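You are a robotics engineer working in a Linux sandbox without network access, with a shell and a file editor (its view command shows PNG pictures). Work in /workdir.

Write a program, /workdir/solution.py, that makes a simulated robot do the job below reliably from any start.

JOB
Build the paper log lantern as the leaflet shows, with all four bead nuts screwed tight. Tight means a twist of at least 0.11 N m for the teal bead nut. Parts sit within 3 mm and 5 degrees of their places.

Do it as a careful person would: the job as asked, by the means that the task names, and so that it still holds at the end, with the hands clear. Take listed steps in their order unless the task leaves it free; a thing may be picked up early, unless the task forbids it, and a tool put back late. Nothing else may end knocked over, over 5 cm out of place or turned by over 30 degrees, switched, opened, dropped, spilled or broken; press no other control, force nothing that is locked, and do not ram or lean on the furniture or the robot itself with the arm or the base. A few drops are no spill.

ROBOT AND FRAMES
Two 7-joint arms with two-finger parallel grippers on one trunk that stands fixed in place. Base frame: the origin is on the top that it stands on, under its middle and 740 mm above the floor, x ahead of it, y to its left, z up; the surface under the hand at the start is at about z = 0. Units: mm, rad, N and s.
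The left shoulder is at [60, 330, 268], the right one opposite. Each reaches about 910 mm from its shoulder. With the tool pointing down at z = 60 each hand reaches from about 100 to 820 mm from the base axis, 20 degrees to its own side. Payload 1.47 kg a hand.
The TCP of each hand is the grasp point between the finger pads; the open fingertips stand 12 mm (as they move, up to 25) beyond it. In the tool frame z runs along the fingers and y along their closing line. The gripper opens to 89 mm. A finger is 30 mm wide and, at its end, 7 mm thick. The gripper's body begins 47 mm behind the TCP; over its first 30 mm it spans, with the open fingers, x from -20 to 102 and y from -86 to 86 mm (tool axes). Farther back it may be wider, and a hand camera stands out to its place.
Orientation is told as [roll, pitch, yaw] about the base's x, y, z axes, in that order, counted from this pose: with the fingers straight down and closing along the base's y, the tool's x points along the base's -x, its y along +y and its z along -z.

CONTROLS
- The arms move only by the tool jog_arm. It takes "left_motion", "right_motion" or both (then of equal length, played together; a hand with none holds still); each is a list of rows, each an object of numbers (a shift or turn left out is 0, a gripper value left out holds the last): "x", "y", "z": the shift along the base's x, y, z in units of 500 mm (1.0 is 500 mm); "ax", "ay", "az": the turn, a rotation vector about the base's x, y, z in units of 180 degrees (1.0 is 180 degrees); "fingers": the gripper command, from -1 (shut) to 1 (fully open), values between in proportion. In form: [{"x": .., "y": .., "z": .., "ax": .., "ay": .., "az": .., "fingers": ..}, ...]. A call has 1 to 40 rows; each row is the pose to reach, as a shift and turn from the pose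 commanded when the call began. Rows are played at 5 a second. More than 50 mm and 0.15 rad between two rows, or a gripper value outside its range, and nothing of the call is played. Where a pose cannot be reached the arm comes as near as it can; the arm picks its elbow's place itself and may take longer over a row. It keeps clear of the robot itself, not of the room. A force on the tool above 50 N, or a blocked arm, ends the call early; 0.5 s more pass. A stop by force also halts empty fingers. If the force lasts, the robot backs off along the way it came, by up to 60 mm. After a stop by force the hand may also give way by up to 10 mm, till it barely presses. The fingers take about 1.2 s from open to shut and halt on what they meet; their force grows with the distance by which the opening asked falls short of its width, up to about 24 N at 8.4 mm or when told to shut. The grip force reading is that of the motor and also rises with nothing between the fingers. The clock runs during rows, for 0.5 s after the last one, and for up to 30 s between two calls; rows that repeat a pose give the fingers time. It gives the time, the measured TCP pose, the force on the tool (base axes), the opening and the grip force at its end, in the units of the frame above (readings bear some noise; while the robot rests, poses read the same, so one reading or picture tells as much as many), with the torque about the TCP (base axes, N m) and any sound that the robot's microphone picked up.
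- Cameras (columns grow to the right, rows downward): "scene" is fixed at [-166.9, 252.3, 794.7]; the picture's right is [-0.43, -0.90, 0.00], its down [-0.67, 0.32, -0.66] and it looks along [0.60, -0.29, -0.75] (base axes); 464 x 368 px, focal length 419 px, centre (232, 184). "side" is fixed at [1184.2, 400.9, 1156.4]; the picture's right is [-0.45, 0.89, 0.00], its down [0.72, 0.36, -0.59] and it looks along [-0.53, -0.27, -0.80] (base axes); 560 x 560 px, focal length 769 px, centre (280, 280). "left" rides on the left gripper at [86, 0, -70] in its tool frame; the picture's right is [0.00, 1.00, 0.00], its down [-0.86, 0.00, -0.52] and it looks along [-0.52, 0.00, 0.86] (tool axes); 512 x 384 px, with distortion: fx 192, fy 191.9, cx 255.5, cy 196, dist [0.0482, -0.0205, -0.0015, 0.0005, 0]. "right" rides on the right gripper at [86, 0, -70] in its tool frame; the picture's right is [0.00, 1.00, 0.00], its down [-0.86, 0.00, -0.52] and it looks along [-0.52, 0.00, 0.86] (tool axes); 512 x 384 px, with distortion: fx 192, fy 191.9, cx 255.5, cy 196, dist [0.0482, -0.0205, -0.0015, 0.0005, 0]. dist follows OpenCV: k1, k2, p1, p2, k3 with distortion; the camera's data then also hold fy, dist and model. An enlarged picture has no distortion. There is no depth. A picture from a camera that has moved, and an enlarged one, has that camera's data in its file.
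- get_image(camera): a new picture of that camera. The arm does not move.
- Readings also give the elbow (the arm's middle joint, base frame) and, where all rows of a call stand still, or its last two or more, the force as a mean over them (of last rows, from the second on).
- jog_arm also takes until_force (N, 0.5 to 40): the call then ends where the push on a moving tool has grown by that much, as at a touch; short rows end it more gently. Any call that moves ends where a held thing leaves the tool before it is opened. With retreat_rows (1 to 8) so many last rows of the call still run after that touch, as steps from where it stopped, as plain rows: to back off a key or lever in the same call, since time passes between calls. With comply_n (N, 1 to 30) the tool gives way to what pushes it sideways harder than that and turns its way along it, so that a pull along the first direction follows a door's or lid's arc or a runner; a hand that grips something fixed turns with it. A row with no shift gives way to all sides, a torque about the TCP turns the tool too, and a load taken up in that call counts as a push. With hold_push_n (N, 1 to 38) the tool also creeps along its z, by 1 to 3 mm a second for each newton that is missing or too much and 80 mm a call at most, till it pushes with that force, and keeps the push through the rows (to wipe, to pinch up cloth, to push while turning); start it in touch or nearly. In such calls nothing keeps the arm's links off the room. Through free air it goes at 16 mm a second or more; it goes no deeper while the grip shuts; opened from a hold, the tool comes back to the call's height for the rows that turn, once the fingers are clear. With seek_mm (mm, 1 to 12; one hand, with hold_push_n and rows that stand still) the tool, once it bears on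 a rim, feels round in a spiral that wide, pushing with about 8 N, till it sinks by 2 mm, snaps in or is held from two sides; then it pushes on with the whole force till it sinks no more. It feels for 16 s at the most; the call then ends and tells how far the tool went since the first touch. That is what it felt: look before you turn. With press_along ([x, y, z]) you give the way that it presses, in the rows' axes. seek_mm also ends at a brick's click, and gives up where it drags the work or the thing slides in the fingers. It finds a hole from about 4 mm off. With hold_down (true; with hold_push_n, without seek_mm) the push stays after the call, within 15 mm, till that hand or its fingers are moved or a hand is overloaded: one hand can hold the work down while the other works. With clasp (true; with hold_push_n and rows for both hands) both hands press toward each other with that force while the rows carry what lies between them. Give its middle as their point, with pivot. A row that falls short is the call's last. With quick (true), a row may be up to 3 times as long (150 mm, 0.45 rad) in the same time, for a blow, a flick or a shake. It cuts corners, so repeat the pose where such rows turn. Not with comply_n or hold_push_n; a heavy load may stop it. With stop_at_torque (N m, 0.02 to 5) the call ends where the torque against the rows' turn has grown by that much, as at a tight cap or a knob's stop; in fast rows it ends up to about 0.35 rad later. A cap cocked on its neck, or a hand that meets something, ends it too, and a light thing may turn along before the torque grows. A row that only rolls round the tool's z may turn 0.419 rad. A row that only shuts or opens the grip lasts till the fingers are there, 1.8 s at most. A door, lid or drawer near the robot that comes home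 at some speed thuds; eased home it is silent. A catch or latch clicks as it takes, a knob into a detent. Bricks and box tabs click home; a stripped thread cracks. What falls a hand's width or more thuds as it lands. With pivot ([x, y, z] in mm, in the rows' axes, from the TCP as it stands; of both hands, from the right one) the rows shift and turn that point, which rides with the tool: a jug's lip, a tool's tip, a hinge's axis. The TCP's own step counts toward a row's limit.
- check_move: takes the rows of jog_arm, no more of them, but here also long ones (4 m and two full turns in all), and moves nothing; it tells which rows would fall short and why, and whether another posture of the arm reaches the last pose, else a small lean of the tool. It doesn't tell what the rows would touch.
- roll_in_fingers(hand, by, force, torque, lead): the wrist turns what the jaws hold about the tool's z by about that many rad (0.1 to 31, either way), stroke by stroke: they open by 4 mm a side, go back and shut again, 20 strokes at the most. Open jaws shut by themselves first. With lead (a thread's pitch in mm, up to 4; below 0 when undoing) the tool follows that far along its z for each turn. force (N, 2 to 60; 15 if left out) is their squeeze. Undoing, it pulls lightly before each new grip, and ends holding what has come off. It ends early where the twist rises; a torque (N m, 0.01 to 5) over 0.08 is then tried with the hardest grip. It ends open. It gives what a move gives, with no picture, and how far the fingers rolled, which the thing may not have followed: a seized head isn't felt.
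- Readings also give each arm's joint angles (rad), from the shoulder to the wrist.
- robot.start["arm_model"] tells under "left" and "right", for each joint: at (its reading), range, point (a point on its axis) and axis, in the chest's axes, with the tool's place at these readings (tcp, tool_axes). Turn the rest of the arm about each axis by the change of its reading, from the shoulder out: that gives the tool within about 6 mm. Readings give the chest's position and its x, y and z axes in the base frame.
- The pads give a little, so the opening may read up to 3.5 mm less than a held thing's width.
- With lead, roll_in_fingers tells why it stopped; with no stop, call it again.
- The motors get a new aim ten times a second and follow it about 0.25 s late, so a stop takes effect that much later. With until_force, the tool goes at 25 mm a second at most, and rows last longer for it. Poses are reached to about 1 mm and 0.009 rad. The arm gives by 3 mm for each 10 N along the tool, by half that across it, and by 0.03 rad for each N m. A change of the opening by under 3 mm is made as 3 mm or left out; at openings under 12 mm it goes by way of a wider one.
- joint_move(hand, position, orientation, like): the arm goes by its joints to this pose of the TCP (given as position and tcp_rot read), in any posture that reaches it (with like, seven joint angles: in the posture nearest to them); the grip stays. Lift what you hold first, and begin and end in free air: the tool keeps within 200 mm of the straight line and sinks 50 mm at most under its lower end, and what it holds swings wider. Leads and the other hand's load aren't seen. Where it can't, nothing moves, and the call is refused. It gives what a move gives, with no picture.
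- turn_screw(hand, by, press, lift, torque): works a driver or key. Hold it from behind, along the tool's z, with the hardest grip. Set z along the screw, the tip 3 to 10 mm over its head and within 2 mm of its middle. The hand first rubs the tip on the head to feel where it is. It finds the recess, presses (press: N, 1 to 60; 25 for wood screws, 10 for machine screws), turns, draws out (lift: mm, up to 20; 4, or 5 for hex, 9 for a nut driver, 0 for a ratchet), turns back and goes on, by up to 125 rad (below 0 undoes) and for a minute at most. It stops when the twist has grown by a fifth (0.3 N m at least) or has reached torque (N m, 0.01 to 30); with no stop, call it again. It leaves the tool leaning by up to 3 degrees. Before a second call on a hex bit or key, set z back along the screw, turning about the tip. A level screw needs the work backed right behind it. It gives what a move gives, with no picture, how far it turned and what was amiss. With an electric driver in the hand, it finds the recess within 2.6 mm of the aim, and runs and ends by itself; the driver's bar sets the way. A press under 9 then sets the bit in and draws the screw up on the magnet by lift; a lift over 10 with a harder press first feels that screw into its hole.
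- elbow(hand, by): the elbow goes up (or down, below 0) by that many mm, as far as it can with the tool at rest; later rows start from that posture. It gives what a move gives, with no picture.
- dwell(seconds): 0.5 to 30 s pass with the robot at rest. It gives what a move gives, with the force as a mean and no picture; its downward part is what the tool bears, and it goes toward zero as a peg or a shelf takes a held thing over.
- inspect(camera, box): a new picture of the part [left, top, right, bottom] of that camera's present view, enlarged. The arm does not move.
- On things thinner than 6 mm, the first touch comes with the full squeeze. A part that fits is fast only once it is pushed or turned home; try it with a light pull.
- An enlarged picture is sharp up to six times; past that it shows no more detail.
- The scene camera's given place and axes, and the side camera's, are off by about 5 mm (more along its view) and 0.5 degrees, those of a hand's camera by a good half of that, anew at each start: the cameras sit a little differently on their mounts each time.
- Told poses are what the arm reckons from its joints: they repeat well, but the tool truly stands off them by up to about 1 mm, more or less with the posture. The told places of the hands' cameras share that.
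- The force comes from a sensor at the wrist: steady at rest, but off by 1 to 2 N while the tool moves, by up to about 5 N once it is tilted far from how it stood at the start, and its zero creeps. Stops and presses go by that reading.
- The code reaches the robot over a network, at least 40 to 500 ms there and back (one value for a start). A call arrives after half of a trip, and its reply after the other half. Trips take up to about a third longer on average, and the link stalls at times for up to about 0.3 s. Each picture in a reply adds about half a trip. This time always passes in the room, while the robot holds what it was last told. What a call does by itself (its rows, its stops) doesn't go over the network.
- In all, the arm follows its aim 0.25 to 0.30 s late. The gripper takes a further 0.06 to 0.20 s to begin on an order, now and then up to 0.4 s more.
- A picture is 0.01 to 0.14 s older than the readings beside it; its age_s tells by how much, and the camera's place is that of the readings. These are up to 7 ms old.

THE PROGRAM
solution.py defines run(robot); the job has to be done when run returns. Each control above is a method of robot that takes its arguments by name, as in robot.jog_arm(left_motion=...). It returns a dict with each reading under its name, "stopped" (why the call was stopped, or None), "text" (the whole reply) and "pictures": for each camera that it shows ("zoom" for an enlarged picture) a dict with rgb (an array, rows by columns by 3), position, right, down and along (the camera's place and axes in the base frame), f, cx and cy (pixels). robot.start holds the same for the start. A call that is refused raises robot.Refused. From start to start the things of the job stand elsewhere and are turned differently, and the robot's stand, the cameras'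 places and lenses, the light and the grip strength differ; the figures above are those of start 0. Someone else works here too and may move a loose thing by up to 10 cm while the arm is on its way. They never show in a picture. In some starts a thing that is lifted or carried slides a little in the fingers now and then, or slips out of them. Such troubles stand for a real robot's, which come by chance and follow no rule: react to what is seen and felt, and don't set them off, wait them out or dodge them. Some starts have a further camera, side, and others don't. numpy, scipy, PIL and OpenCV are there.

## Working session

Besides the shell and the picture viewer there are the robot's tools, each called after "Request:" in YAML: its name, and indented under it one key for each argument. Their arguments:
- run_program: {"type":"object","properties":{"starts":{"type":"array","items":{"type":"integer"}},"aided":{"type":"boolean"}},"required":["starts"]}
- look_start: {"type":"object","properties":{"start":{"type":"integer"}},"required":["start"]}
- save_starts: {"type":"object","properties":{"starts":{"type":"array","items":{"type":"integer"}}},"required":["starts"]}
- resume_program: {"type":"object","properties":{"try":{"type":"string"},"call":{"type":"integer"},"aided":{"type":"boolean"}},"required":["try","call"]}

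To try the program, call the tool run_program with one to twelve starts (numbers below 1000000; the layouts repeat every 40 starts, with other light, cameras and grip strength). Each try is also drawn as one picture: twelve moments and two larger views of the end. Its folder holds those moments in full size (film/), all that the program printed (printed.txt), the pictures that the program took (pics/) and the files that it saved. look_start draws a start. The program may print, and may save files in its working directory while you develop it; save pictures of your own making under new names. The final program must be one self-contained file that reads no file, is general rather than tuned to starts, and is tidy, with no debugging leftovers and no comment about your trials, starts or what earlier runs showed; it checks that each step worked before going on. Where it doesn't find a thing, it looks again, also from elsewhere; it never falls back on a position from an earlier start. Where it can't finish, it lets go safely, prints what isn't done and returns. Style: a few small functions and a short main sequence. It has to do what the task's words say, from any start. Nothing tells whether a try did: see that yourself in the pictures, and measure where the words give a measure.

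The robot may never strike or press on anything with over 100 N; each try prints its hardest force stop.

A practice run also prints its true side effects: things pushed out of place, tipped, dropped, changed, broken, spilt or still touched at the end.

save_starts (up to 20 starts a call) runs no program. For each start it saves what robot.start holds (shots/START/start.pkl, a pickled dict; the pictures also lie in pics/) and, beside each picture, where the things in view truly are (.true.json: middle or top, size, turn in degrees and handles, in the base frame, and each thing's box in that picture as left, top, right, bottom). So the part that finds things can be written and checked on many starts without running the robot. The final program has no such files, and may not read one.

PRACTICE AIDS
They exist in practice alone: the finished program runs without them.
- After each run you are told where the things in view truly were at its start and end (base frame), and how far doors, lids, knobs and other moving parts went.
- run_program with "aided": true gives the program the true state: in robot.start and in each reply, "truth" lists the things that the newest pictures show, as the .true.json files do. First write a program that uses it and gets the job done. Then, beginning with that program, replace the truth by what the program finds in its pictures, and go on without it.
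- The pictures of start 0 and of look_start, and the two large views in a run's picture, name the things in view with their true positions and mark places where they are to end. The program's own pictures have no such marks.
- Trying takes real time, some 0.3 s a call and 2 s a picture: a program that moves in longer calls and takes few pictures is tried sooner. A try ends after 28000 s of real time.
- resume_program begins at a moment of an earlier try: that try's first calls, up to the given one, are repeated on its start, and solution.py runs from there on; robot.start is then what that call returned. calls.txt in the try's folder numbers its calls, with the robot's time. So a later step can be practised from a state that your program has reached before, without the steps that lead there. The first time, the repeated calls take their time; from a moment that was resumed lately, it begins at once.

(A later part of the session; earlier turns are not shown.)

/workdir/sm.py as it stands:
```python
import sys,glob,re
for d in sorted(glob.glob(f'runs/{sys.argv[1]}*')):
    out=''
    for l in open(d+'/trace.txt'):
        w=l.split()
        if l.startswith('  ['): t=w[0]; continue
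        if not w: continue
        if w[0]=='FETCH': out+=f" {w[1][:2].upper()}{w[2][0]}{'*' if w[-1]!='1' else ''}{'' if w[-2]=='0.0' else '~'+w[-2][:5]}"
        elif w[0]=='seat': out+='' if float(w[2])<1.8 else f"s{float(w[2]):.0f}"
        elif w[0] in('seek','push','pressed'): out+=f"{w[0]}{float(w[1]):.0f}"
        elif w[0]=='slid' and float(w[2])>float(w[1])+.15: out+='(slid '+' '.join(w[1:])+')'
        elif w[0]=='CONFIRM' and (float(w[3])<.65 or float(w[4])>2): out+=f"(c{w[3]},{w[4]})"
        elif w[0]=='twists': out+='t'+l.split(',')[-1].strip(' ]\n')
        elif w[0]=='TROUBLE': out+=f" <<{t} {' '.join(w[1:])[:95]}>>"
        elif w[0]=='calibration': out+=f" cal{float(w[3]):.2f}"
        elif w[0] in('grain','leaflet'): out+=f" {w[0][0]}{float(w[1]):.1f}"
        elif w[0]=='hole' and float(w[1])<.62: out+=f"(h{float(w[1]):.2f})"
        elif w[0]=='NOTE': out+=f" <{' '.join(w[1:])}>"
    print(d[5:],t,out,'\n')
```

Request:
run_program:
  starts: [79,113,118,76,169,179,178,183,192,167,171,197]
  aided: true

```text
start 79: the program ran to its end; ended at 1385 s after 739 calls; force stops 0; side effects: none; picture: runs/034_start79/film.png
truly, at the start (base frame, mm): lantern base middle [436.0, 52.0, 48.0], turned 157.0 degrees; battery tea light middle [726.0, -159.0, 18.0], turned 73.0 degrees; red card shade middle [645.0, -108.0, 30.0], turned -97.0 degrees; gold paper log middle [579.0, 24.0, 8.0], turned 106.0 degrees; gold paper log middle [808.0, -192.0, 8.0], turned -85.0 degrees; brown paper log middle [304.0, -118.0, 8.0], turned -58.0 degrees; brown paper log middle [231.0, 123.0, 8.0], turned 93.0 degrees; gold paper log middle [650.0, 11.0, 8.0], turned -87.0 degrees; gold paper log middle [707.0, 82.0, 8.0], turned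 -93.0 degrees; brown paper log middle [118.0, 118.0, 8.0], turned -116.0 degrees; brown paper log middle [268.0, 81.0, 8.0], turned -90.0 degrees; lantern top frame middle [449.0, -150.0, 30.0], turned -169.0 degrees; teal bead nut middle [776.0, 103.0, 11.0], turned 93.0 degrees; teal bead nut middle [721.0, -90.0, 11.0], turned -12.0 degrees; teal bead nut middle [146.0, -9.0, 11.0], turned 134.0 degrees; teal bead nut middle [231.0, -206.0, 11.0], turned 88.0 degrees
truly, at the end (base frame, mm): lantern base middle [439.0, 47.0, 48.0], turned 146.0 degrees; red card shade middle [440.0, 47.0, 44.0], turned -82.0 degrees; gold paper log middle [413.0, 9.0, 22.0], turned 146.0 degrees; gold paper log middle [465.0, 86.0, 54.0], turned -34.0 degrees; brown paper log middle [401.0, 73.0, 38.0], turned -124.0 degrees; brown paper log middle [400.0, 73.0, 70.0], turned 56.0 degrees; gold paper log middle [465.0, 87.0, 22.0], turned -34.0 degrees; gold paper log middle [413.0, 8.0, 54.0], turned -35.0 degrees; brown paper log middle [478.0, 22.0, 38.0], turned -124.0 degrees; brown paper log middle [478.0, 20.0, 70.0], turned -124.0 degrees; lantern top frame middle [439.0, 47.0, 108.0], turned 146.0 degrees; teal bead nut middle [452.0, -18.0, 95.0], turned 62.0 degrees; teal bead nut middle [427.0, 113.0, 95.0], turned 68.0 degrees; teal bead nut middle [374.0, 35.0, 95.0], turned -169.0 degrees; teal bead nut middle [505.0, 60.0, 95.0], turned 86.0 degrees; leaflet middle [426.0, -354.0, 133.0], turned 178.0 degrees
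trouble: the hand did not get to its place (stopped in row 11 (right hand): the force on the tool changed by as much as was asked; the commanded pose now lies on the row's line, as far along as the tool got)
the lantern is built

start 113: the program ran to its end; ended at 1248 s after 702 calls; force stops 0; side effects: none; picture: runs/034_start113/film.png
truly, at the start (base frame, mm): lantern base middle [234.0, 333.0, 48.0], turned -44.0 degrees; battery tea light middle [274.0, 518.0, 18.0], turned -23.0 degrees; red card shade middle [267.0, -59.0, 30.0], turned 79.0 degrees; gold paper log middle [459.0, 352.0, 8.0], turned 142.0 degrees; gold paper log middle [607.0, 418.0, 8.0], turned -115.0 degrees; brown paper log middle [243.0, 157.0, 8.0], turned -36.0 degrees; brown paper log middle [156.0, 158.0, 8.0], turned -31.0 degrees; gold paper log middle [658.0, 297.0, 8.0], turned 64.0 degrees; gold paper log middle [536.0, 232.0, 8.0], turned 93.0 degrees; brown paper log middle [94.0, 138.0, 8.0], turned -52.0 degrees; brown paper log middle [61.0, 60.0, 8.0], turned 150.0 degrees; lantern top frame middle [414.0, 152.0, 30.0], turned -135.0 degrees; teal bead nut middle [312.0, 227.0, 11.0], turned 82.0 degrees; teal bead nut middle [395.0, 22.0, 11.0], turned -122.0 degrees; teal bead nut middle [327.0, 28.0, 11.0], turned -135.0 degrees; teal bead nut middle [91.0, -59.0, 11.0], turned -86.0 degrees
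truly, at the end (base frame, mm): lantern base middle [452.0, 522.0, 48.0], turned -23.0 degrees; battery tea light middle [452.0, 523.0, 32.0], turned -64.0 degrees; red card shade middle [451.0, 522.0, 44.0], turned -177.0 degrees; gold paper log middle [471.0, 565.0, 22.0], turned 157.0 degrees; gold paper log middle [433.0, 479.0, 22.0], turned -23.0 degrees; brown paper log middle [494.0, 504.0, 70.0], turned 67.0 degrees; brown paper log middle [495.0, 504.0, 38.0], turned 67.0 degrees; gold paper log middle [471.0, 565.0, 54.0], turned 156.0 degrees; gold paper log middle [434.0, 478.0, 54.0], turned 157.0 degrees; brown paper log middle [408.0, 541.0, 38.0], turned 67.0 degrees; brown paper log middle [408.0, 541.0, 70.0], turned -113.0 degrees; lantern top frame middle [451.0, 522.0, 108.0], turned -23.0 degrees; teal bead nut middle [476.0, 461.0, 95.0], turned 92.0 degrees; teal bead nut middle [513.0, 547.0, 95.0], turned -95.0 degrees; teal bead nut middle [390.0, 498.0, 95.0], turned -116.0 degrees; teal bead nut middle [482.0, 340.0, 13.0], turned -180.0 degrees
trouble: the arm did not get to its place (stopped (left hand): the held thing left the tool; the commanded pose is now the measured one)
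trouble: the bead nut lies otherwise than it seemed
trouble: no hand reaches a bead nut
trouble: no hand reaches a bead nut
trouble: no hand reaches a bead nut
trouble: no hand reaches a bead nut
trouble: no hand reaches a bead nut
trouble: no hand reaches a bead nut
trouble: no hand reaches a bead nut
trouble: no hand reaches a bead nut
not done: bead nut

start 118: the program ran to its end; ended at 1526 s after 808 calls; force stops 0; side effects: none; picture: runs/034_start118/film.png
truly, at the start (base frame, mm): lantern base middle [298.0, -267.0, 48.0], turned -45.0 degrees; battery tea light middle [125.0, 102.0, 18.0], turned 41.0 degrees; red card shade middle [487.0, -229.0, 30.0], turned 41.0 degrees; gold paper log middle [170.0, -190.0, 8.0], turned -131.0 degrees; gold paper log middle [318.0, -80.0, 8.0], turned 45.0 degrees; brown paper log middle [231.0, -478.0, 8.0], turned -69.0 degrees; brown paper log middle [622.0, -295.0, 8.0], turned -166.0 degrees; gold paper log middle [188.0, -48.0, 8.0], turned 35.0 degrees; gold paper log middle [310.0, 40.0, 8.0], turned 117.0 degrees; brown paper log middle [541.0, -388.0, 8.0], turned -31.0 degrees; brown paper log middle [414.0, -425.0, 8.0], turned -77.0 degrees; lantern top frame middle [410.0, -131.0, 30.0], turned -38.0 degrees; teal bead nut middle [281.0, -61.0, 11.0], turned -37.0 degrees; teal bead nut middle [186.0, 41.0, 11.0], turned -20.0 degrees; teal bead nut middle [568.0, -567.0, 11.0], turned -41.0 degrees; teal bead nut middle [448.0, -570.0, 11.0], turned 110.0 degrees
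truly, at the end (base frame, mm): lantern base middle [390.0, -695.0, 48.0], turned -125.0 degrees; battery tea light middle [390.0, -696.0, 32.0], turned -64.0 degrees; red card shade middle [390.0, -695.0, 44.0], turned -25.0 degrees; gold paper log middle [428.0, -722.0, 54.0], turned 55.0 degrees; gold paper log middle [352.0, -668.0, 54.0], turned -125.0 degrees; brown paper log middle [417.0, -657.0, 70.0], turned -36.0 degrees; brown paper log middle [417.0, -657.0, 38.0], turned 144.0 degrees; gold paper log middle [428.0, -722.0, 22.0], turned -125.0 degrees; gold paper log middle [351.0, -668.0, 22.0], turned 55.0 degrees; brown paper log middle [363.0, -733.0, 70.0], turned -35.0 degrees; brown paper log middle [362.0, -733.0, 38.0], turned -35.0 degrees; lantern top frame middle [389.0, -695.0, 108.0], turned -125.0 degrees; teal bead nut middle [455.0, -684.0, 95.0], turned 165.0 degrees; teal bead nut middle [324.0, -706.0, 95.0], turned -127.0 degrees; teal bead nut middle [378.0, -630.0, 95.0], turned -19.0 degrees; teal bead nut middle [401.0, -761.0, 95.0], turned 46.0 degrees
trouble: the fingers did not shut on the tea light
trouble: the arm did not get to its place (stopped (right hand): the held thing left the tool; the commanded pose is now the measured one)
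trouble: the arm did not get to its place (stopped (right hand): the held thing left the tool; the commanded pose is now the measured one)
the lantern is built

start 76: the program ran to its end; ended at 1331 s after 697 calls; force stops 0; side effects: none; picture: runs/034_start76/film.png
truly, at the start (base frame, mm): lantern base middle [458.0, 125.0, 48.0], turned 23.0 degrees; battery tea light middle [595.0, -136.0, 18.0], turned 129.0 degrees; red card shade middle [379.0, -182.0, 30.0], turned -61.0 degrees; gold paper log middle [574.0, 70.0, 8.0], turned -91.0 degrees; gold paper log middle [663.0, -30.0, 8.0], turned 142.0 degrees; brown paper log middle [288.0, 118.0, 8.0], turned -107.0 degrees; brown paper log middle [107.0, -190.0, 8.0], turned -73.0 degrees; gold paper log middle [806.0, 5.0, 8.0], turned -82.0 degrees; gold paper log middle [658.0, 218.0, 8.0], turned -15.0 degrees; brown paper log middle [272.0, -64.0, 8.0], turned 7.0 degrees; brown paper log middle [213.0, 191.0, 8.0], turned 90.0 degrees; lantern top frame middle [458.0, -52.0, 30.0], turned -172.0 degrees; teal bead nut middle [706.0, -115.0, 11.0], turned -132.0 degrees; teal bead nut middle [670.0, -196.0, 11.0], turned 0.0 degrees; teal bead nut middle [537.0, -158.0, 11.0], turned 98.0 degrees; teal bead nut middle [208.0, 88.0, 11.0], turned -4.0 degrees
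truly, at the end (base frame, mm): lantern base middle [456.0, 122.0, 48.0], turned 21.0 degrees; battery tea light middle [457.0, 122.0, 32.0], turned 164.0 degrees; red card shade middle [457.0, 122.0, 44.0], turned -40.0 degrees; gold paper log middle [440.0, 167.0, 22.0], turned 21.0 degrees; gold paper log middle [472.0, 78.0, 22.0], turned -159.0 degrees; brown paper log middle [412.0, 106.0, 38.0], turned -69.0 degrees; brown paper log middle [500.0, 139.0, 70.0], turned -70.0 degrees; gold paper log middle [473.0, 78.0, 54.0], turned -159.0 degrees; gold paper log middle [440.0, 166.0, 54.0], turned 20.0 degrees; brown paper log middle [412.0, 106.0, 70.0], turned 110.0 degrees; brown paper log middle [501.0, 138.0, 38.0], turned 111.0 degrees; lantern top frame middle [457.0, 123.0, 108.0], turned -160.0 degrees; teal bead nut middle [396.0, 149.0, 95.0], turned -177.0 degrees; teal bead nut middle [429.0, 61.0, 95.0], turned 73.0 degrees; teal bead nut middle [484.0, 182.0, 95.0], turned -53.0 degrees; teal bead nut middle [517.0, 94.0, 95.0], turned -56.0 degrees
trouble: the arm did not get to its place (stopped (right hand): the arm was blocked; the commanded pose is now the measured one)
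the lantern is built

start 169: the program ran to its end; ended at 1237 s after 715 calls; force stops 0; side effects: none; picture: runs/034_start169/film.png
truly, at the start (base frame, mm): lantern base middle [321.0, 267.0, 48.0], turned -136.0 degrees; battery tea light middle [520.0, 463.0, 18.0], turned -21.0 degrees; red card shade middle [121.0, -53.0, 30.0], turned 67.0 degrees; gold paper log middle [400.0, 342.0, 8.0], turned -43.0 degrees; gold paper log middle [416.0, 390.0, 8.0], turned -46.0 degrees; brown paper log middle [196.0, 137.0, 8.0], turned -51.0 degrees; brown paper log middle [247.0, -83.0, 8.0], turned -127.0 degrees; gold paper log middle [432.0, 457.0, 8.0], turned 132.0 degrees; gold paper log middle [544.0, 205.0, 8.0], turned -88.0 degrees; brown paper log middle [251.0, 398.0, 8.0], turned -122.0 degrees; brown paper log middle [41.0, 155.0, 8.0], turned -163.0 degrees; lantern top frame middle [433.0, 119.0, 30.0], turned -36.0 degrees; teal bead nut middle [584.0, 299.0, 11.0], turned -71.0 degrees; teal bead nut middle [494.0, 296.0, 11.0], turned -160.0 degrees; teal bead nut middle [333.0, 60.0, 11.0], turned -69.0 degrees; teal bead nut middle [202.0, 20.0, 11.0], turned 123.0 degrees
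truly, at the end (base frame, mm): lantern base middle [315.0, 269.0, 48.0], turned -145.0 degrees; battery tea light middle [315.0, 270.0, 32.0], turned -74.0 degrees; red card shade middle [315.0, 269.0, 44.0], turned 102.0 degrees; gold paper log middle [342.0, 231.0, 54.0], turned -145.0 degrees; gold paper log middle [288.0, 307.0, 54.0], turned -145.0 degrees; brown paper log middle [353.0, 296.0, 38.0], turned -55.0 degrees; brown paper log middle [276.0, 242.0, 38.0], turned -55.0 degrees; gold paper log middle [288.0, 307.0, 22.0], turned 35.0 degrees; gold paper log middle [342.0, 231.0, 22.0], turned -145.0 degrees; brown paper log middle [353.0, 296.0, 70.0], turned 125.0 degrees; brown paper log middle [276.0, 243.0, 70.0], turned 125.0 degrees; lantern top frame middle [315.0, 270.0, 108.0], turned 35.0 degrees; teal bead nut middle [380.0, 258.0, 95.0], turned -11.0 degrees; teal bead nut middle [303.0, 203.0, 95.0], turned 145.0 degrees; teal bead nut middle [326.0, 334.0, 95.0], turned -39.0 degrees; teal bead nut middle [249.0, 280.0, 95.0], turned 102.0 degrees
the lantern is built

start 179: the program ran to its end; ended at 1678 s after 794 calls; force stops 0; side effects: none; picture: runs/034_start179/film.png
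truly, at the start (base frame, mm): lantern base middle [453.0, 126.0, 48.0], turned 179.0 degrees; battery tea light middle [577.0, -128.0, 18.0], turned 10.0 degrees; red card shade middle [334.0, -171.0, 30.0], turned 46.0 degrees; gold paper log middle [532.0, -46.0, 8.0], turned 6.0 degrees; gold paper log middle [799.0, 12.0, 8.0], turned -17.0 degrees; brown paper log middle [332.0, 9.0, 8.0], turned -92.0 degrees; brown paper log middle [286.0, 34.0, 8.0], turned -84.0 degrees; gold paper log middle [670.0, -108.0, 8.0], turned 114.0 degrees; gold paper log middle [594.0, 86.0, 8.0], turned -131.0 degrees; brown paper log middle [182.0, -28.0, 8.0], turned -49.0 degrees; brown paper log middle [217.0, 214.0, 8.0], turned 27.0 degrees; lantern top frame middle [457.0, -151.0, 30.0], turned -178.0 degrees; teal bead nut middle [687.0, 4.0, 11.0], turned -40.0 degrees; teal bead nut middle [676.0, 205.0, 11.0], turned 15.0 degrees; teal bead nut middle [90.0, 77.0, 11.0], turned -146.0 degrees; teal bead nut middle [317.0, -94.0, 11.0], turned 92.0 degrees
truly, at the end (base frame, mm): lantern base middle [436.0, 148.0, 48.0], turned 158.0 degrees; red card shade middle [436.0, 148.0, 44.0], turned 54.0 degrees; gold paper log middle [454.0, 191.0, 22.0], turned -22.0 degrees; gold paper log middle [419.0, 105.0, 54.0], turned -22.0 degrees; brown paper log middle [480.0, 131.0, 38.0], turned -112.0 degrees; brown paper log middle [393.0, 167.0, 70.0], turned -113.0 degrees; gold paper log middle [454.0, 192.0, 54.0], turned 157.0 degrees; gold paper log middle [419.0, 105.0, 22.0], turned 158.0 degrees; brown paper log middle [393.0, 166.0, 38.0], turned -112.0 degrees; brown paper log middle [479.0, 131.0, 70.0], turned -113.0 degrees; lantern top frame middle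 [437.0, 149.0, 108.0], turned -23.0 degrees; teal bead nut middle [411.0, 210.0, 95.0], turned -132.0 degrees; teal bead nut middle [375.0, 123.0, 95.0], turned -26.0 degrees; teal bead nut middle [498.0, 174.0, 95.0], turned -111.0 degrees; teal bead nut middle [317.0, -94.0, 11.0], turned 92.0 degrees; leaflet middle [458.0, -346.0, 133.0], turned -179.0 degrees
trouble: the fingers did not shut on the brown log
trouble: the base is not where it was seen
trouble: the brown log is not where it was seen
trouble: the brown log is not where it was seen
trouble: the brown log is not where it was seen
trouble: the brown log is not where it was seen
trouble: the brown log is not where it was seen
trouble: the brown log is not where it was seen
trouble: the brown log is not where it was seen
trouble: the brown log is not where it was seen
trouble: the brown log is not where it was seen
trouble: the brown log is not where it was seen
not done: bead nut

start 178: the program ran to its end; ended at 1505 s after 802 calls; force stops 0; side effects: none; picture: runs/034_start178/film.png
truly, at the start (base frame, mm): lantern base middle [259.0, 238.0, 48.0], turned -134.0 degrees; battery tea light middle [426.0, 260.0, 18.0], turned 119.0 degrees; red card shade middle [301.0, -2.0, 30.0], turned 27.0 degrees; gold paper log middle [325.0, 391.0, 8.0], turned -157.0 degrees; gold paper log middle [595.0, 405.0, 8.0], turned 140.0 degrees; brown paper log middle [151.0, 182.0, 8.0], turned -52.0 degrees; brown paper log middle [95.0, 154.0, 8.0], turned -38.0 degrees; gold paper log middle [490.0, 379.0, 8.0], turned 79.0 degrees; gold paper log middle [331.0, 570.0, 8.0], turned 93.0 degrees; brown paper log middle [96.0, 38.0, 8.0], turned -50.0 degrees; brown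 paper log middle [92.0, -105.0, 8.0], turned 100.0 degrees; lantern top frame middle [378.0, 117.0, 30.0], turned -135.0 degrees; teal bead nut middle [395.0, 343.0, 11.0], turned -92.0 degrees; teal bead nut middle [476.0, 233.0, 11.0], turned -67.0 degrees; teal bead nut middle [20.0, 119.0, 11.0], turned -20.0 degrees; teal bead nut middle [266.0, 73.0, 11.0], turned -142.0 degrees
truly, at the end (base frame, mm): lantern base middle [492.0, 596.0, 48.0], turned -96.0 degrees; battery tea light middle [492.0, 596.0, 32.0], turned 159.0 degrees; red card shade middle [493.0, 595.0, 44.0], turned 111.0 degrees; gold paper log middle [539.0, 590.0, 54.0], turned -97.0 degrees; gold paper log middle [446.0, 600.0, 22.0], turned 83.0 degrees; brown paper log middle [487.0, 549.0, 70.0], turned -7.0 degrees; brown paper log middle [498.0, 643.0, 38.0], turned -7.0 degrees; gold paper log middle [445.0, 600.0, 54.0], turned 84.0 degrees; gold paper log middle [539.0, 591.0, 22.0], turned 84.0 degrees; brown paper log middle [498.0, 642.0, 70.0], turned -6.0 degrees; brown paper log middle [487.0, 549.0, 38.0], turned 173.0 degrees; lantern top frame middle [492.0, 596.0, 108.0], turned -97.0 degrees; teal bead nut middle [534.0, 544.0, 95.0], turned -92.0 degrees; teal bead nut middle [451.0, 648.0, 95.0], turned 158.0 degrees; teal bead nut middle [544.0, 637.0, 95.0], turned 79.0 degrees; teal bead nut middle [441.0, 554.0, 95.0], turned -85.0 degrees
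the lantern is built

start 183: the program ran to its end; ended at 1305 s after 734 calls; force stops 0; side effects: none; picture: runs/034_start183/film.png
truly, at the start (base frame, mm): lantern base middle [226.0, 263.0, 48.0], turned -89.0 degrees; battery tea light middle [335.0, 428.0, 18.0], turned -52.0 degrees; red card shade middle [516.0, -40.0, 30.0], turned 106.0 degrees; gold paper log middle [180.0, 405.0, 8.0], turned -36.0 degrees; gold paper log middle [443.0, 355.0, 8.0], turned -5.0 degrees; brown paper log middle [287.0, 150.0, 8.0], turned 8.0 degrees; brown paper log middle [275.0, 91.0, 8.0], turned 1.0 degrees; gold paper log middle [459.0, 611.0, 8.0], turned -167.0 degrees; gold paper log middle [251.0, 542.0, 8.0], turned 109.0 degrees; brown paper log middle [120.0, 162.0, 8.0], turned 88.0 degrees; brown paper log middle [374.0, 31.0, 8.0], turned 82.0 degrees; lantern top frame middle [444.0, 252.0, 30.0], turned -94.0 degrees; teal bead nut middle [444.0, 410.0, 11.0], turned 15.0 degrees; teal bead nut middle [450.0, 478.0, 11.0], turned 23.0 degrees; teal bead nut middle [339.0, -156.0, 11.0], turned -168.0 degrees; teal bead nut middle [340.0, -90.0, 11.0], turned 44.0 degrees
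truly, at the end (base frame, mm): lantern base middle [240.0, -5.0, 48.0], turned -128.0 degrees; battery tea light middle [240.0, -5.0, 32.0], turned -120.0 degrees; red card shade middle [240.0, -5.0, 44.0], turned 68.0 degrees; gold paper log middle [277.0, -34.0, 54.0], turned 52.0 degrees; gold paper log middle [203.0, 24.0, 54.0], turned -128.0 degrees; brown paper log middle [211.0, -41.0, 70.0], turned -38.0 degrees; brown paper log middle [269.0, 32.0, 38.0], turned 143.0 degrees; gold paper log middle [203.0, 24.0, 22.0], turned 53.0 degrees; gold paper log middle [277.0, -34.0, 22.0], turned 53.0 degrees; brown paper log middle [269.0, 32.0, 70.0], turned 143.0 degrees; brown paper log middle [211.0, -42.0, 38.0], turned -38.0 degrees; lantern top frame middle [240.0, -4.0, 108.0], turned -128.0 degrees; teal bead nut middle [232.0, 61.0, 95.0], turned 15.0 degrees; teal bead nut middle [249.0, -71.0, 95.0], turned -134.0 degrees; teal bead nut middle [174.0, -13.0, 95.0], turned 152.0 degrees; teal bead nut middle [306.0, 4.0, 95.0], turned 17.0 degrees
trouble: the fingers did not shut on the bead nut
the lantern is built

start 192: the program ran to its end; ended at 1391 s after 774 calls; force stops 0; side effects: none; picture: runs/034_start192/film.png
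truly, at the start (base frame, mm): lantern base middle [517.0, 168.0, 48.0], turned 146.0 degrees; battery tea light middle [316.0, 72.0, 18.0], turned -44.0 degrees; red card shade middle [295.0, -179.0, 30.0], turned 22.0 degrees; gold paper log middle [820.0, 83.0, 8.0], turned -117.0 degrees; gold paper log middle [730.0, -108.0, 8.0], turned -179.0 degrees; brown paper log middle [101.0, 34.0, 8.0], turned 103.0 degrees; brown paper log middle [357.0, -58.0, 8.0], turned -75.0 degrees; gold paper log middle [683.0, -5.0, 8.0], turned 112.0 degrees; gold paper log middle [661.0, -158.0, 8.0], turned -174.0 degrees; brown paper log middle [231.0, -7.0, 8.0], turned -82.0 degrees; brown paper log middle [100.0, -148.0, 8.0], turned 82.0 degrees; lantern top frame middle [481.0, -163.0, 30.0], turned 102.0 degrees; teal bead nut middle [489.0, 11.0, 11.0], turned 64.0 degrees; teal bead nut middle [664.0, 115.0, 11.0], turned -134.0 degrees; teal bead nut middle [434.0, 17.0, 11.0], turned -135.0 degrees; teal bead nut middle [172.0, -137.0, 11.0], turned 110.0 degrees
truly, at the end (base frame, mm): lantern base middle [505.0, 177.0, 48.0], turned 131.0 degrees; battery tea light middle [505.0, 177.0, 32.0], turned -32.0 degrees; red card shade middle [506.0, 177.0, 44.0], turned 47.0 degrees; gold paper log middle [541.0, 208.0, 54.0], turned 131.0 degrees; gold paper log middle [540.0, 208.0, 22.0], turned 131.0 degrees; brown paper log middle [535.0, 142.0, 70.0], turned 41.0 degrees; brown paper log middle [475.0, 213.0, 38.0], turned -139.0 degrees; gold paper log middle [470.0, 147.0, 54.0], turned 131.0 degrees; gold paper log middle [469.0, 147.0, 22.0], turned 130.0 degrees; brown paper log middle [536.0, 142.0, 38.0], turned -139.0 degrees; brown paper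 log middle [475.0, 213.0, 70.0], turned 41.0 degrees; lantern top frame middle [505.0, 177.0, 108.0], turned 131.0 degrees; teal bead nut middle [439.0, 182.0, 95.0], turned -6.0 degrees; teal bead nut middle [500.0, 111.0, 95.0], turned -179.0 degrees; teal bead nut middle [510.0, 244.0, 95.0], turned -142.0 degrees; teal bead nut middle [571.0, 173.0, 95.0], turned -168.0 degrees
trouble: the gold log is out of this hand's reach
trouble: the fingers did not shut on the gold log
the lantern is built

start 167: the program ran to its end; ended at 1448 s after 800 calls; force stops 0; side effects: none; picture: runs/034_start167/film.png
truly, at the start (base frame, mm): lantern base middle [234.0, 389.0, 48.0], turned -18.0 degrees; battery tea light middle [471.0, 236.0, 18.0], turned -39.0 degrees; red card shade middle [266.0, -48.0, 30.0], turned 151.0 degrees; gold paper log middle [650.0, 299.0, 8.0], turned 58.0 degrees; gold paper log middle [466.0, 370.0, 8.0], turned 116.0 degrees; brown paper log middle [224.0, 182.0, 8.0], turned -41.0 degrees; brown paper log middle [266.0, 63.0, 8.0], turned -135.0 degrees; gold paper log middle [481.0, 579.0, 8.0], turned 96.0 degrees; gold paper log middle [360.0, 512.0, 8.0], turned -50.0 degrees; brown paper log middle [192.0, 141.0, 8.0], turned -40.0 degrees; brown paper log middle [72.0, 182.0, 8.0], turned 40.0 degrees; lantern top frame middle [414.0, 152.0, 30.0], turned -135.0 degrees; teal bead nut middle [359.0, 256.0, 11.0], turned -49.0 degrees; teal bead nut middle [520.0, 419.0, 11.0], turned 48.0 degrees; teal bead nut middle [339.0, 48.0, 11.0], turned 99.0 degrees; teal bead nut middle [103.0, -3.0, 11.0], turned -164.0 degrees
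truly, at the end (base frame, mm): lantern base middle [624.0, 505.0, 48.0], turned -33.0 degrees; battery tea light middle [624.0, 504.0, 32.0], turned -11.0 degrees; red card shade middle [624.0, 504.0, 44.0], turned -138.0 degrees; gold paper log middle [598.0, 466.0, 22.0], turned 146.0 degrees; gold paper log middle [650.0, 544.0, 22.0], turned 147.0 degrees; brown paper log middle [663.0, 479.0, 70.0], turned 57.0 degrees; brown paper log middle [663.0, 479.0, 38.0], turned -124.0 degrees; gold paper log middle [599.0, 466.0, 54.0], turned 147.0 degrees; gold paper log middle [650.0, 544.0, 54.0], turned -34.0 degrees; brown paper log middle [585.0, 531.0, 38.0], turned 56.0 degrees; brown paper log middle [584.0, 530.0, 70.0], turned 56.0 degrees; lantern top frame middle [623.0, 504.0, 108.0], turned -34.0 degrees; teal bead nut middle [637.0, 440.0, 95.0], turned -91.0 degrees; teal bead nut middle [689.0, 518.0, 95.0], turned -41.0 degrees; teal bead nut middle [559.0, 491.0, 95.0], turned 84.0 degrees; teal bead nut middle [610.0, 570.0, 95.0], turned -51.0 degrees
the lantern is built

start 171: the program ran to its end; ended at 1476 s after 793 calls; force stops 0; side effects: none; picture: runs/034_start171/film.png
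truly, at the start (base frame, mm): lantern base middle [222.0, -121.0, 48.0], turned -93.0 degrees; battery tea light middle [367.0, -234.0, 18.0], turned 85.0 degrees; red card shade middle [443.0, -234.0, 30.0], turned -74.0 degrees; gold paper log middle [219.0, 29.0, 8.0], turned -4.0 degrees; gold paper log middle [301.0, 106.0, 8.0], turned -31.0 degrees; brown paper log middle [236.0, -224.0, 8.0], turned 3.0 degrees; brown paper log middle [226.0, -270.0, 8.0], turned 0.0 degrees; gold paper log middle [70.0, 152.0, 8.0], turned -86.0 degrees; gold paper log middle [433.0, 83.0, 8.0], turned -76.0 degrees; brown paper log middle [409.0, -356.0, 8.0], turned -32.0 degrees; brown paper log middle [178.0, -455.0, 8.0], turned 145.0 degrees; lantern top frame middle [385.0, -100.0, 30.0], turned -90.0 degrees; teal bead nut middle [388.0, 213.0, 11.0], turned -120.0 degrees; teal bead nut middle [140.0, 197.0, 11.0], turned -153.0 degrees; teal bead nut middle [192.0, -337.0, 11.0], turned -31.0 degrees; teal bead nut middle [285.0, -328.0, 11.0], turned 111.0 degrees
truly, at the end (base frame, mm): lantern base middle [217.0, -122.0, 48.0], turned -105.0 degrees; battery tea light middle [217.0, -122.0, 32.0], turned 116.0 degrees; red card shade middle [216.0, -122.0, 44.0], turned -44.0 degrees; gold paper log middle [172.0, -109.0, 22.0], turned -105.0 degrees; gold paper log middle [172.0, -110.0, 54.0], turned -105.0 degrees; brown paper log middle [230.0, -77.0, 38.0], turned -15.0 degrees; brown paper log middle [204.0, -167.0, 70.0], turned -15.0 degrees; gold paper log middle [262.0, -134.0, 54.0], turned -106.0 degrees; gold paper log middle [262.0, -134.0, 22.0], turned -106.0 degrees; brown paper log middle [205.0, -167.0, 38.0], turned -15.0 degrees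; brown paper log middle [230.0, -76.0, 70.0], turned 164.0 degrees; lantern top frame middle [217.0, -121.0, 108.0], turned -106.0 degrees; teal bead nut middle [184.0, -64.0, 95.0], turned 41.0 degrees; teal bead nut middle [275.0, -89.0, 95.0], turned -44.0 degrees; teal bead nut middle [159.0, -155.0, 95.0], turned -80.0 degrees; teal bead nut middle [250.0, -180.0, 95.0], turned 145.0 degrees
the lantern is built

start 197: the program ran to its end; ended at 1403 s after 804 calls; force stops 0; side effects: none; picture: runs/034_start197/film.png
truly, at the start (base frame, mm): lantern base middle [284.0, 254.0, 48.0], turned 3.0 degrees; battery tea light middle [341.0, 526.0, 18.0], turned 125.0 degrees; red card shade middle [214.0, -49.0, 30.0], turned -162.0 degrees; gold paper log middle [489.0, 464.0, 8.0], turned -133.0 degrees; gold paper log middle [143.0, 595.0, 8.0], turned 75.0 degrees; brown paper log middle [429.0, 53.0, 8.0], turned 8.0 degrees; brown paper log middle [242.0, 91.0, 8.0], turned 0.0 degrees; gold paper log middle [193.0, 431.0, 8.0], turned 148.0 degrees; gold paper log middle [404.0, 606.0, 8.0], turned -153.0 degrees; brown paper log middle [240.0, 51.0, 8.0], turned 0.0 degrees; brown paper log middle [355.0, -47.0, 8.0], turned 178.0 degrees; lantern top frame middle [454.0, 164.0, 30.0], turned -87.0 degrees; teal bead nut middle [232.0, 546.0, 11.0], turned -157.0 degrees; teal bead nut middle [360.0, 373.0, 11.0], turned 120.0 degrees; teal bead nut middle [463.0, -42.0, 11.0], turned 163.0 degrees; teal bead nut middle [376.0, -126.0, 11.0], turned 0.0 degrees
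truly, at the end (base frame, mm): lantern base middle [343.0, -254.0, 48.0], turned -136.0 degrees; battery tea light middle [343.0, -254.0, 32.0], turned 3.0 degrees; red card shade middle [343.0, -255.0, 44.0], turned -178.0 degrees; gold paper log middle [376.0, -288.0, 22.0], turned 44.0 degrees; gold paper log middle [375.0, -288.0, 54.0], turned -136.0 degrees; brown paper log middle [310.0, -287.0, 38.0], turned -46.0 degrees; brown paper log middle [309.0, -287.0, 70.0], turned -46.0 degrees; gold paper log middle [311.0, -221.0, 54.0], turned 43.0 degrees; gold paper log middle [310.0, -220.0, 22.0], turned 44.0 degrees; brown paper log middle [377.0, -222.0, 70.0], turned -46.0 degrees; brown paper log middle [377.0, -222.0, 38.0], turned 134.0 degrees; lantern top frame middle [343.0, -255.0, 108.0], turned -136.0 degrees; teal bead nut middle [276.0, -253.0, 95.0], turned 32.0 degrees; teal bead nut middle [409.0, -256.0, 95.0], turned 68.0 degrees; teal bead nut middle [344.0, -188.0, 95.0], turned 127.0 degrees; teal bead nut middle [341.0, -321.0, 95.0], turned 22.0 degrees
the lantern is built
```

```bash
cd /workdir && python sm.py 034 | cut -c1-700; grep -n -B6 -A6 "blocked; " runs/034_start76/trace.txt | cut -c1-250 | head -30
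```

```text
034_start113 [1248.4]  l8.5 cal0.84 cal0.88 LIl(slid 0.75 0.99 [-0.9 0.4 -4.4]) g0.3 SHl(slid 0.58 0.88 [0.7 0.5 1.4]) GOl GOl BRr* BRl BRr* BRl GOl GOl BRl BRl* BRl FRl NUls4seek-0t0.25 NUlt0.2 NUlt0.3 NUl <<[1197.8] the arm did not get to its place (stopped (left hand): the held thing left the tool; the comman>>(c0.11,4.8)(c0.09,4.5)(c0.22,4.8) NUl <<[1233.1] the bead nut lies otherwise than it seemed>> <<[1240.9] no hand reaches a bead nut>> <<[1240.9] no hand reaches a bead nut>> <<[1240.9] no hand reaches a bead nut>> <<[1240.9] no hand reaches a bead nut>> <<[1240.9] no hand reaches a bead nut>> <<[1240.9] no hand reaches a bead nut>> <<[1240.9] no hand reaches a bead nut>> <<[1240.9] 

034_start118 [1526.4]  l9.5 cal0.88 cal0.88 LIr <<[149.2] the fingers did not shut on the tea light>> LIr g0.4 SHr GOr GOr BRr BRr GOr GOl* GOr BRr BRr* BRr FRr NUr <<[801.8] the arm did not get to its place (stopped (right hand): the held thing left the tool; the comma>>(c0.11,5.4)(c0.11,2.8)(c0.07,3.5) NUrs3seek-0t0.2 NUrs3push0t0.21 NUr <<[1188.3] the arm did not get to its place (stopped (right hand): the held thing left the tool; the comma>>(c0.22,1.7)(c0.2,2.9)(c0.13,3.2) NUr(slid 0.48 0.96 [-0.3 -0.7 2.4])t0.22 NUrt0.23 

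034_start167 [1447.8]  l5.2 cal0.86 cal0.87 LIl g0.3 SHl GOl GOl BRl BRr* BRl GOl GOl BRr* BRl BRr* BRl FRl* FRl NUls4seek-1t0.22 NUls3t0.26 NUls4seek-0t0.21 NUl* NUl(slid 0.77 0.96 [-0.7 -0.4 1.9])s5seek-0t0.2 

034_start169 [1236.8]  l6.6 cal0.85 cal0.80 LIl(slid 0.73 0.95 [-0.4 -0.1 -3.7])s3seek0 g2.0 SHl GOls18push1 GOl BRls18push0 BRl GOl GOl BRr BRl* BRl FRl NUl(slid 0.76 0.96 [0.9 0. 0.7])s4seek-0t0.21 NUls4seek-0t0.28 NUrs5seek-1t0.2 NUlt0.26 

034_start171 [1475.8]  l8.4 cal0.83 cal0.86 LIrs3seek-0 g0.5 SHr GOr GOr BRr BRl GOl GOr* GOrs19seek-10 BRl* BRl BRr* BRr FRr NUrs4seek-0t0.27 NUlt0.26 NUl* NUlt0.26 NUr* NUr(h0.61)s3seek-0t0.16 

034_start178 [1505.3]  l8.3 cal0.81 cal0.82 LIls3seek-0 g1.9 SHl GOl GOl BRl* BRl BRr* BRl GOl GOl BRr* BRl BRl* BRl FRl NUlt0.24 NUls4seek-0t0.22 NUls5seek-0t0.22 NUr* NUls3t0.23 

034_start179 [1677.8]  l3.3 cal0.86 cal0.87 LIr g2.2 SHl GOl GOl BRl(c0.41,3.7) BRl* <<[411.2] the fingers did not shut on the brown log>> BRl* BRl GOr GOl* GOl BRr BRr FRr* FRr NUrt0.33 <<[1007.4] the base is not where it was seen>>(c0.61,2.5)t0.22 NUl(slid 0.76 0.97 [-0.5 -0.6 0.8])s5seek-0t0.25 NUl* NUls5seek-0t0.21 BRl* <<[1437.8] the brown log is not where it was seen>> BRl* <<[1460.9] the brown log is not where it was seen>> BRl* <<[1486.8] the brown log is not where it was seen>> BRl* <<[1512.7] the brown log is not where it was seen>> BRl* <<[1536.9] the brown log is not where it was seen>> BRl* <<[1560.7] the brown log is not where it was seen>> BRl* <<[1587.9] the brown log is not 

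034_start183 [1305.0]  l7.4 cal0.85 cal0.90 LIl g0.4 SHl GOl GOl BRl BRl GOl GOr* GOr BRr BRr* BRr FRl NUl <<[710.7] the fingers did not shut on the bead nut>> NUls3seek-0t0.21 NUlt0.23 NUlt0.26 NUls3push-0t0.22 

034_start192 [1391.1]  l8.9 cal0.87 cal0.87 LIr g0.3 SHl GOl <<[159.1] the gold log is out of this hand's reach>> GOr <<[181.1] the fingers did not shut on the gold log>> GOrs18push0 GOr* GOl BRl BRl GOl* GOl GOr* GOl BRr* BRr BRr* BRr FRr NUrs3t0.26 NUls3seek-1t0.23 NUls4seek-0t0.24 NUls4seek-0t0.24 

034_start197 [1402.9]  l8.9 cal0.86 cal0.85 LIl g1.9 SHl GOl* GOr GOl BRl BRls7push0 GOl* GOr GOl* GOls17push0 BRl BRl FRl NUrs3seek-0t0.23 NUr(slid 0.77 0.93 [ 0.1 -0.4 0.9])t0.2 NUl(h0.56)t0.24 NUls3seek-0t0.28 

034_start76 [1331.0]  l7.0 <<[30.7] the arm did not get to its place (stopped (right hand): the arm was blocked; the commanded pose>> cal0.86 cal0.86 LIr g2.0 SHr GOr GOr BRr BRr GOl GOl* GOl BRl BRl* BRl FRl NUlt0.21 NUrs5seek-0t0.21 NUrs3t0.21 NUrt0.28 

034_start79 [1384.4]  l7.0 cal0.86 cal0.86 LIrs4seek-0 g0.4 SHr GOr GOr BRr BRl GOl GOr* GOr BRr <<[510.9] the hand did not get to its place (stopped in row 11 (right hand): the force on the tool change>> BRr* BRr BRr FRr NUls5seek-0t0.19 NUlt0.19 NUl* NUls3seek-0t0.18 NUr* NUrs3push1t0.23 

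1-leaflet 6.984651446342468
2-  [22.9] l joint_move   ->  p=[425.4, 492.2, 331.1] r=[-0.009, -0.004, 1.728] F=[-0.1, -0.1, 0.1] M=[0.01, -0.01, 0.01] w=88.9/0.0 
3-  [25.0] l joint_move   ->  p=[195.5, 698.2, 378.2] r=[-0.009, 0.007, -2.836] F=[0.1, 0.2, 0.0] M=[-0.02, 0.02, 0.01] w=88.9/0.1 
4-  [27.8] l joint_move   ->  p=[-98.2, 675.6, 419.9] r=[-0.002, 0.001, -1.143] F=[0.3, 0.2, 0.0] M=[-0.03, 0.05, 0.0] w=88.9/0.0 
5:  [30.7] r joint_move   -> stopped (right hand): the arm was blocked; the commanded pose is now the measured one p=[380.3, -159.2, 331.9] r=[0.005, 0.007, -0.461] F=[0.2, -0.2, -0.1] M=[0.04, 0.04, 0.0] w=88.9/0.0 {'the right forearm leant on somet
6:TROUBLE the arm did not get to its place (stopped (right hand): the arm was blocked; the commanded pose is now the measured one)
7-   TRUTH [('ard shade', [379.0, -182.0, 30.0], -61.0, 0), ('paper log', [272.0, -64.0, 8.0], 7.0, 0), ('top frame', [458.0, -52.0, 30.0], -172.0, 0), (' bead nut', [537.0, -158.0, 11.0], 98.0, 0)]
8-  [34.9] r joint_move   ->  p=[318.2, -356.2, 420.3] r=[-0.002, 0.005, 3.04] F=[0.3, 0.1, -0.1] M=[0.0, 0.04, -0.01] w=88.9/0.1 {'hardest press of base, trunk or arm so far': '41 N', 'stops so far': 1}
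9-  [54.9] l joint_move   ->  p=[236.3, 720.2, 427.6] r=[-0.005, 0.005, -1.191] F=[-0.4, 0.0, 0.1] M=[-0.01, -0.06, 0.0] w=88.9/0.0 {'hardest press of base, trunk or arm so far': '41 N', 'stops so far': 1}
10-  [57.6] l joint_move   ->  p=[512.5, 472.3, 428.4] r=[0.003, 0.008, -1.231] F=[0.3, -0.1, 0.3] M=[0.02, 0.04, 0.01] w=88.9/0.1 {'hardest press of base, trunk or arm so far': '41 N', 'stops so far': 1}
11-  [60.3] l joint_move   ->  p=[505.8, 63.2, 420.0] r=[0.0, -0.002, -1.279] F=[0.1, 0.0, 0.0] M=[0.0, 0.01, 0.0] w=88.9/0.1 {'hardest press of base, trunk or arm so far': '41 N', 'stops so far': 1}
12-  [72.2] l joint_move   ->  p=[459.6, 127.5, 164.8] r=[0.002, 0.003, 0.133] F=[0.0, 0.0, 0.4] M=[0.01, 0.01, 0.01] w=88.9/0.1 {'hardest press of base, trunk or arm so far': '41 N', 'stops so far': 1}
```

```bash
cd /workdir && n=$(grep -n "brown log is not where" runs/034_start179/trace.txt | head -1 | cut -d: -f1); sed -n "$((n-14)),$((n+3))p" runs/034_start179/trace.txt | cut -c1-230; echo; n=$(grep -n "TROUBLE.*left the tool" runs/034_start113/trace.txt | head -1 | cut -d: -f1); sed -n "$((n-4)),$((n+50))p" runs/034_start113/trace.txt | grep -v "joint_move   ->  p" | cut -c1-230
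```

```text
  [1409.2] l jog_arm 9 rows to [ 0.   0.  80.6] f=None  ->  p=[409.9, 209.7, 190.5] r=[0.0, 0.0, -1.566] F=[0.3, -0.7, -0.3] M=[0.11, 0.06, 0.0] w=33.6/0.1 
  #116 locate base share=0.68 at [436.3 148.8  -0. ] yaw=-22.1 moved [-2.24 -1.46 -0.  ] [-0.   0.  -0.6]
  #117 locate base share=0.68 at [436.3 148.8  -0. ] yaw=-22.0 moved [-2.24 -1.47 -0.  ] [-0.   0.  -0.6]
  #118 locate base share=0.68 at [436.3 148.9  -0. ] yaw=-22.2 moved [-1.98 -1.73 -0.  ] [-0.   0.  10.7]
  #119 locate base share=0.66 at [436.3 148.8  -0. ] yaw=-22.0 moved [-2.46 -0.98 -0.  ] [ -0.   0. -12.]
  #120 locate base share=0.67 at [436.3 148.8  -0. ] yaw=-22.1 moved [-2.24 -1.46 -0.  ] [-0.   0.  -0.6]
  #121 locate nut share=0.91 at [410.1 209.4  84. ] yaw=-22.4 moved [-0.19 -1.31  0.  ] [ 0.  0. -0.]
   CONFIRM nut 0 0.91 1.3
FETCH brown left [302. -16.] 0.0 8
  [1427.7] l jog_arm 2 rows to [0. 0. 0.] f=None  ->  p=[409.9, 209.6, 190.2] r=[0.0, 0.0, -1.566] F=[0.3, -0.5, -0.2] M=[0.08, 0.06, 0.0] w=28.5/0.1 
  [1432.1] l joint_move   ->  p=[275.6, 22.8, 176.3] r=[0.16, -0.255, -1.613] F=[0.4, -0.1, 0.1] M=[0.02, 0.08, -0.01] w=28.5/0.1 
  [1436.3] l jog_arm 2 rows to [0. 0. 0.] f=None  ->  p=[276.1, 22.9, 176.3] r=[0.16, -0.255, -1.613] F=[0.1, -0.4, 0.1] M=[0.06, 0.03, 0.01] w=28.5/0.0 
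  [1437.8] l jog_arm 4 rows to [ 11.8 -20.5 -76.4] f=None  ->  p=[287.8, 1.8, 99.6] r=[0.159, -0.255, -1.613] F=[-0.1, -0.7, 0.1] M=[0.1, 0.02, 0.02] w=28.5/0.1 
  #122 locate brown share=0.03 at [300.7 -22.4  -0. ] yaw=98.2 moved [-6.39  1.27 -0.  ] [ 0.  -0.   8.2]
TROUBLE the brown log is not where it was seen
   TRUTH [('paper log', [419.0, 105.0, 54.0], -22.0, 0), ('paper log', [393.0, 167.0, 70.0], -113.0, 0), ('paper log', [419.0, 105.0, 22.0], 158.0, 0), ('paper log', [393.0, 166.0, 38.0], -112.0, 0), (' bead nut', [375.0, 123.0, 9
  [1441.7] l jog_arm 10 rows to [-13.4  23.2  86.4] f=None  ->  p=[274.3, 24.7, 186.3] r=[0.16, -0.255, -1.613] F=[0.2, -0.3, 0.2] M=[0.05, 0.06, 0.0] w=28.5/0.2 
FETCH brown left [302. -16.] 0.0 8

  [1197.8] l joint_move   -> stopped (left hand): the held thing left the tool; the commanded pose is now the measured one p=[481.5, 441.0, 189.1] r=[0.007, -0.005, -2.068] F=[0.6, 0.4, -0.6] M=[-0.04, 0.06, 0.03] w=15.6/0.0 {'hea
TROUBLE the arm did not get to its place (stopped (left hand): the held thing left the tool; the commanded pose is now the measured one)
   TRUTH [('tern base', [452.0, 522.0, 48.0], -23.0, 0), ('tea light', [452.0, 523.0, 32.0], -64.0, 0), ('ard shade', [451.0, 522.0, 44.0], -177.0, 0), ('paper log', [471.0, 565.0, 22.0], 157.0, 0), ('paper log', [433.0, 479.0, 22
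  [1200.3] l jog_arm 2 rows to [0. 0. 0.] f=None  ->  p=[483.0, 439.2, 188.9] r=[0.005, -0.005, -2.073] F=[0.1, -0.1, 0.1] M=[0.02, 0.0, 0.02] w=35.6/0.0 
  #95 locate base share=0.73 at [450.7 521.8   0. ] yaw=156.8 moved [0.42 0.18 0.  ] [-0.   0.   0.2]
  #96 locate nut share=0.11 at [428.  587.5  84. ] yaw=156.9 moved [-0.38 -4.78  0.  ] [-0. -0.  0.]
   CONFIRM nut 0 0.11 4.8
  #97 locate nut share=0.09 at [421.7 581.3  87. ] yaw=156.9 moved [3.02 3.34 0.  ] [-0.  0.  0.]
   CONFIRM nut 3 0.09 4.5
  #98 locate nut share=0.22 at [421.  583.1  90. ] yaw=156.9 moved [4.36 1.99 0.  ] [-0.  0.  0.]
   CONFIRM nut 6 0.22 4.8
FETCH nut left [478.82844479 339.12477852] 0.0 1
  [1223.1] l jog_arm 2 rows to [0. 0. 0.] f=None  ->  p=[-97.9, 675.8, 419.7] r=[0.002, 0.002, -1.147] F=[0.2, -0.4, 0.4] M=[0.08, 0.02, 0.02] w=35.6/0.0 
  [1231.7] l jog_arm 2 rows to [0. 0. 0.] f=None  ->  p=[478.8, 338.9, 177.9] r=[0.0, -0.002, -3.14] F=[0.2, 0.0, 0.4] M=[0.01, 0.03, 0.02] w=35.6/0.0 
  [1233.1] l jog_arm 4 rows to [  0.   0. -80.] f=None  ->  p=[479.0, 339.3, 98.0] r=[0.0, -0.003, -3.141] F=[0.1, -0.1, 0.6] M=[0.02, -0.01, 0.02] w=35.6/0.1 
  #99 locate nut share=0.52 at [477.3 337.8  -0. ] yaw=-0.0 moved [-1.52 -1.35 -0.  ] [ 0.  0. -0.]
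  #100 locate nut share=0.48 at [477.2 337.8   0. ] yaw=-0.0 moved [-1.66 -1.37  0.  ] [ 0.  0. -0.]
  #101 locate nut1.57 share=0.90 at [480.3 340.2   0. ] yaw=179.4 moved [-1.49 -1.05  0.  ] [-0.   0.  -0.6]
  #102 locate nut1.57 share=0.69 at [478.7 339.    0. ] yaw=-113.5 moved [ 0.15 -0.09  0.  ] [-0.  -0.   6.5]
  #103 locate nut1.57 share=0.62 at [478.2 338.2  -0. ] yaw=-98.5 moved [ 0.93 -0.67 -0.  ] [-0.   0.  -8.5]
  #104 locate nut2.18 share=0.67 at [479.8 339.5   0. ] yaw=-153.1 moved [-1.02  0.21  0.  ] [ 0.   0.  -3.1]
TROUBLE the bead nut lies otherwise than it seemed
   TRUTH [('tern base', [452.0, 522.0, 48.0], -23.0, 0), ('tea light', [452.0, 523.0, 32.0], -64.0, 0), ('ard shade', [451.0, 522.0, 44.0], -177.0, 0), ('paper log', [433.0, 479.0, 22.0], -23.0, 0), ('paper log', [494.0, 504.0, 70
  [1240.9] l jog_arm 10 rows to [ 0.   0.  92.1] f=None  ->  p=[478.7, 338.9, 190.2] r=[0.0, -0.002, -3.14] F=[0.4, -0.1, 0.2] M=[0.03, 0.06, 0.02] w=35.6/0.0 
TROUBLE no hand reaches a bead nut
   TRUTH [('tern base', [452.0, 522.0, 48.0], -23.0, 0), ('tea light', [452.0, 523.0, 32.0], -64.0, 0), ('ard shade', [451.0, 522.0, 44.0], -177.0, 0), ('paper log', [433.0, 479.0, 22.0], -23.0, 0), ('paper log', [494.0, 504.0, 70
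TROUBLE no hand reaches a bead nut
   TRUTH [('tern base', [452.0, 522.0, 48.0], -23.0, 0), ('tea light', [452.0, 523.0, 32.0], -64.0, 0), ('ard shade', [451.0, 522.0, 44.0], -177.0, 0), ('paper log', [433.0, 479.0, 22.0], -23.0, 0), ('paper log', [494.0, 504.0, 70
TROUBLE no hand reaches a bead nut
   TRUTH [('tern base', [452.0, 522.0, 48.0], -23.0, 0), ('tea light', [452.0, 523.0, 32.0], -64.0, 0), ('ard shade', [451.0, 522.0, 44.0], -177.0, 0), ('paper log', [433.0, 479.0, 22.0], -23.0, 0), ('paper log', [494.0, 504.0, 70
TROUBLE no hand reaches a bead nut
   TRUTH [('tern base', [452.0, 522.0, 48.0], -23.0, 0), ('tea light', [452.0, 523.0, 32.0], -64.0, 0), ('ard shade', [451.0, 522.0, 44.0], -177.0, 0), ('paper log', [433.0, 479.0, 22.0], -23.0, 0), ('paper log', [494.0, 504.0, 70
TROUBLE no hand reaches a bead nut
   TRUTH [('tern base', [452.0, 522.0, 48.0], -23.0, 0), ('tea light', [452.0, 523.0, 32.0], -64.0, 0), ('ard shade', [451.0, 522.0, 44.0], -177.0, 0), ('paper log', [433.0, 479.0, 22.0], -23.0, 0), ('paper log', [494.0, 504.0, 70
TROUBLE no hand reaches a bead nut
   TRUTH [('tern base', [452.0, 522.0, 48.0], -23.0, 0), ('tea light', [452.0, 523.0, 32.0], -64.0, 0), ('ard shade', [451.0, 522.0, 44.0], -177.0, 0), ('paper log', [433.0, 479.0, 22.0], -23.0, 0), ('paper log', [494.0, 504.0, 70
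TROUBLE no hand reaches a bead nut
   TRUTH [('tern base', [452.0, 522.0, 48.0], -23.0, 0), ('tea light', [452.0, 523.0, 32.0], -64.0, 0), ('ard shade', [451.0, 522.0, 44.0], -177.0, 0), ('paper log', [433.0, 479.0, 22.0], -23.0, 0), ('paper log', [494.0, 504.0, 70
TROUBLE no hand reaches a bead nut
   TRUTH [('tern base', [452.0, 522.0, 48.0], -23.0, 0), ('tea light', [452.0, 523.0, 32.0], -64.0, 0), ('ard shade', [451.0, 522.0, 44.0], -177.0, 0), ('paper log', [433.0, 479.0, 22.0], -23.0, 0), ('paper log', [494.0, 504.0, 70
```

Request:
save_starts:
  starts: [76]

```text
shots/76: start.pkl, pics/000_scene.true.json, pics/000_right.true.json, pics/000_left.true.json, pics/000_side.true.json
```

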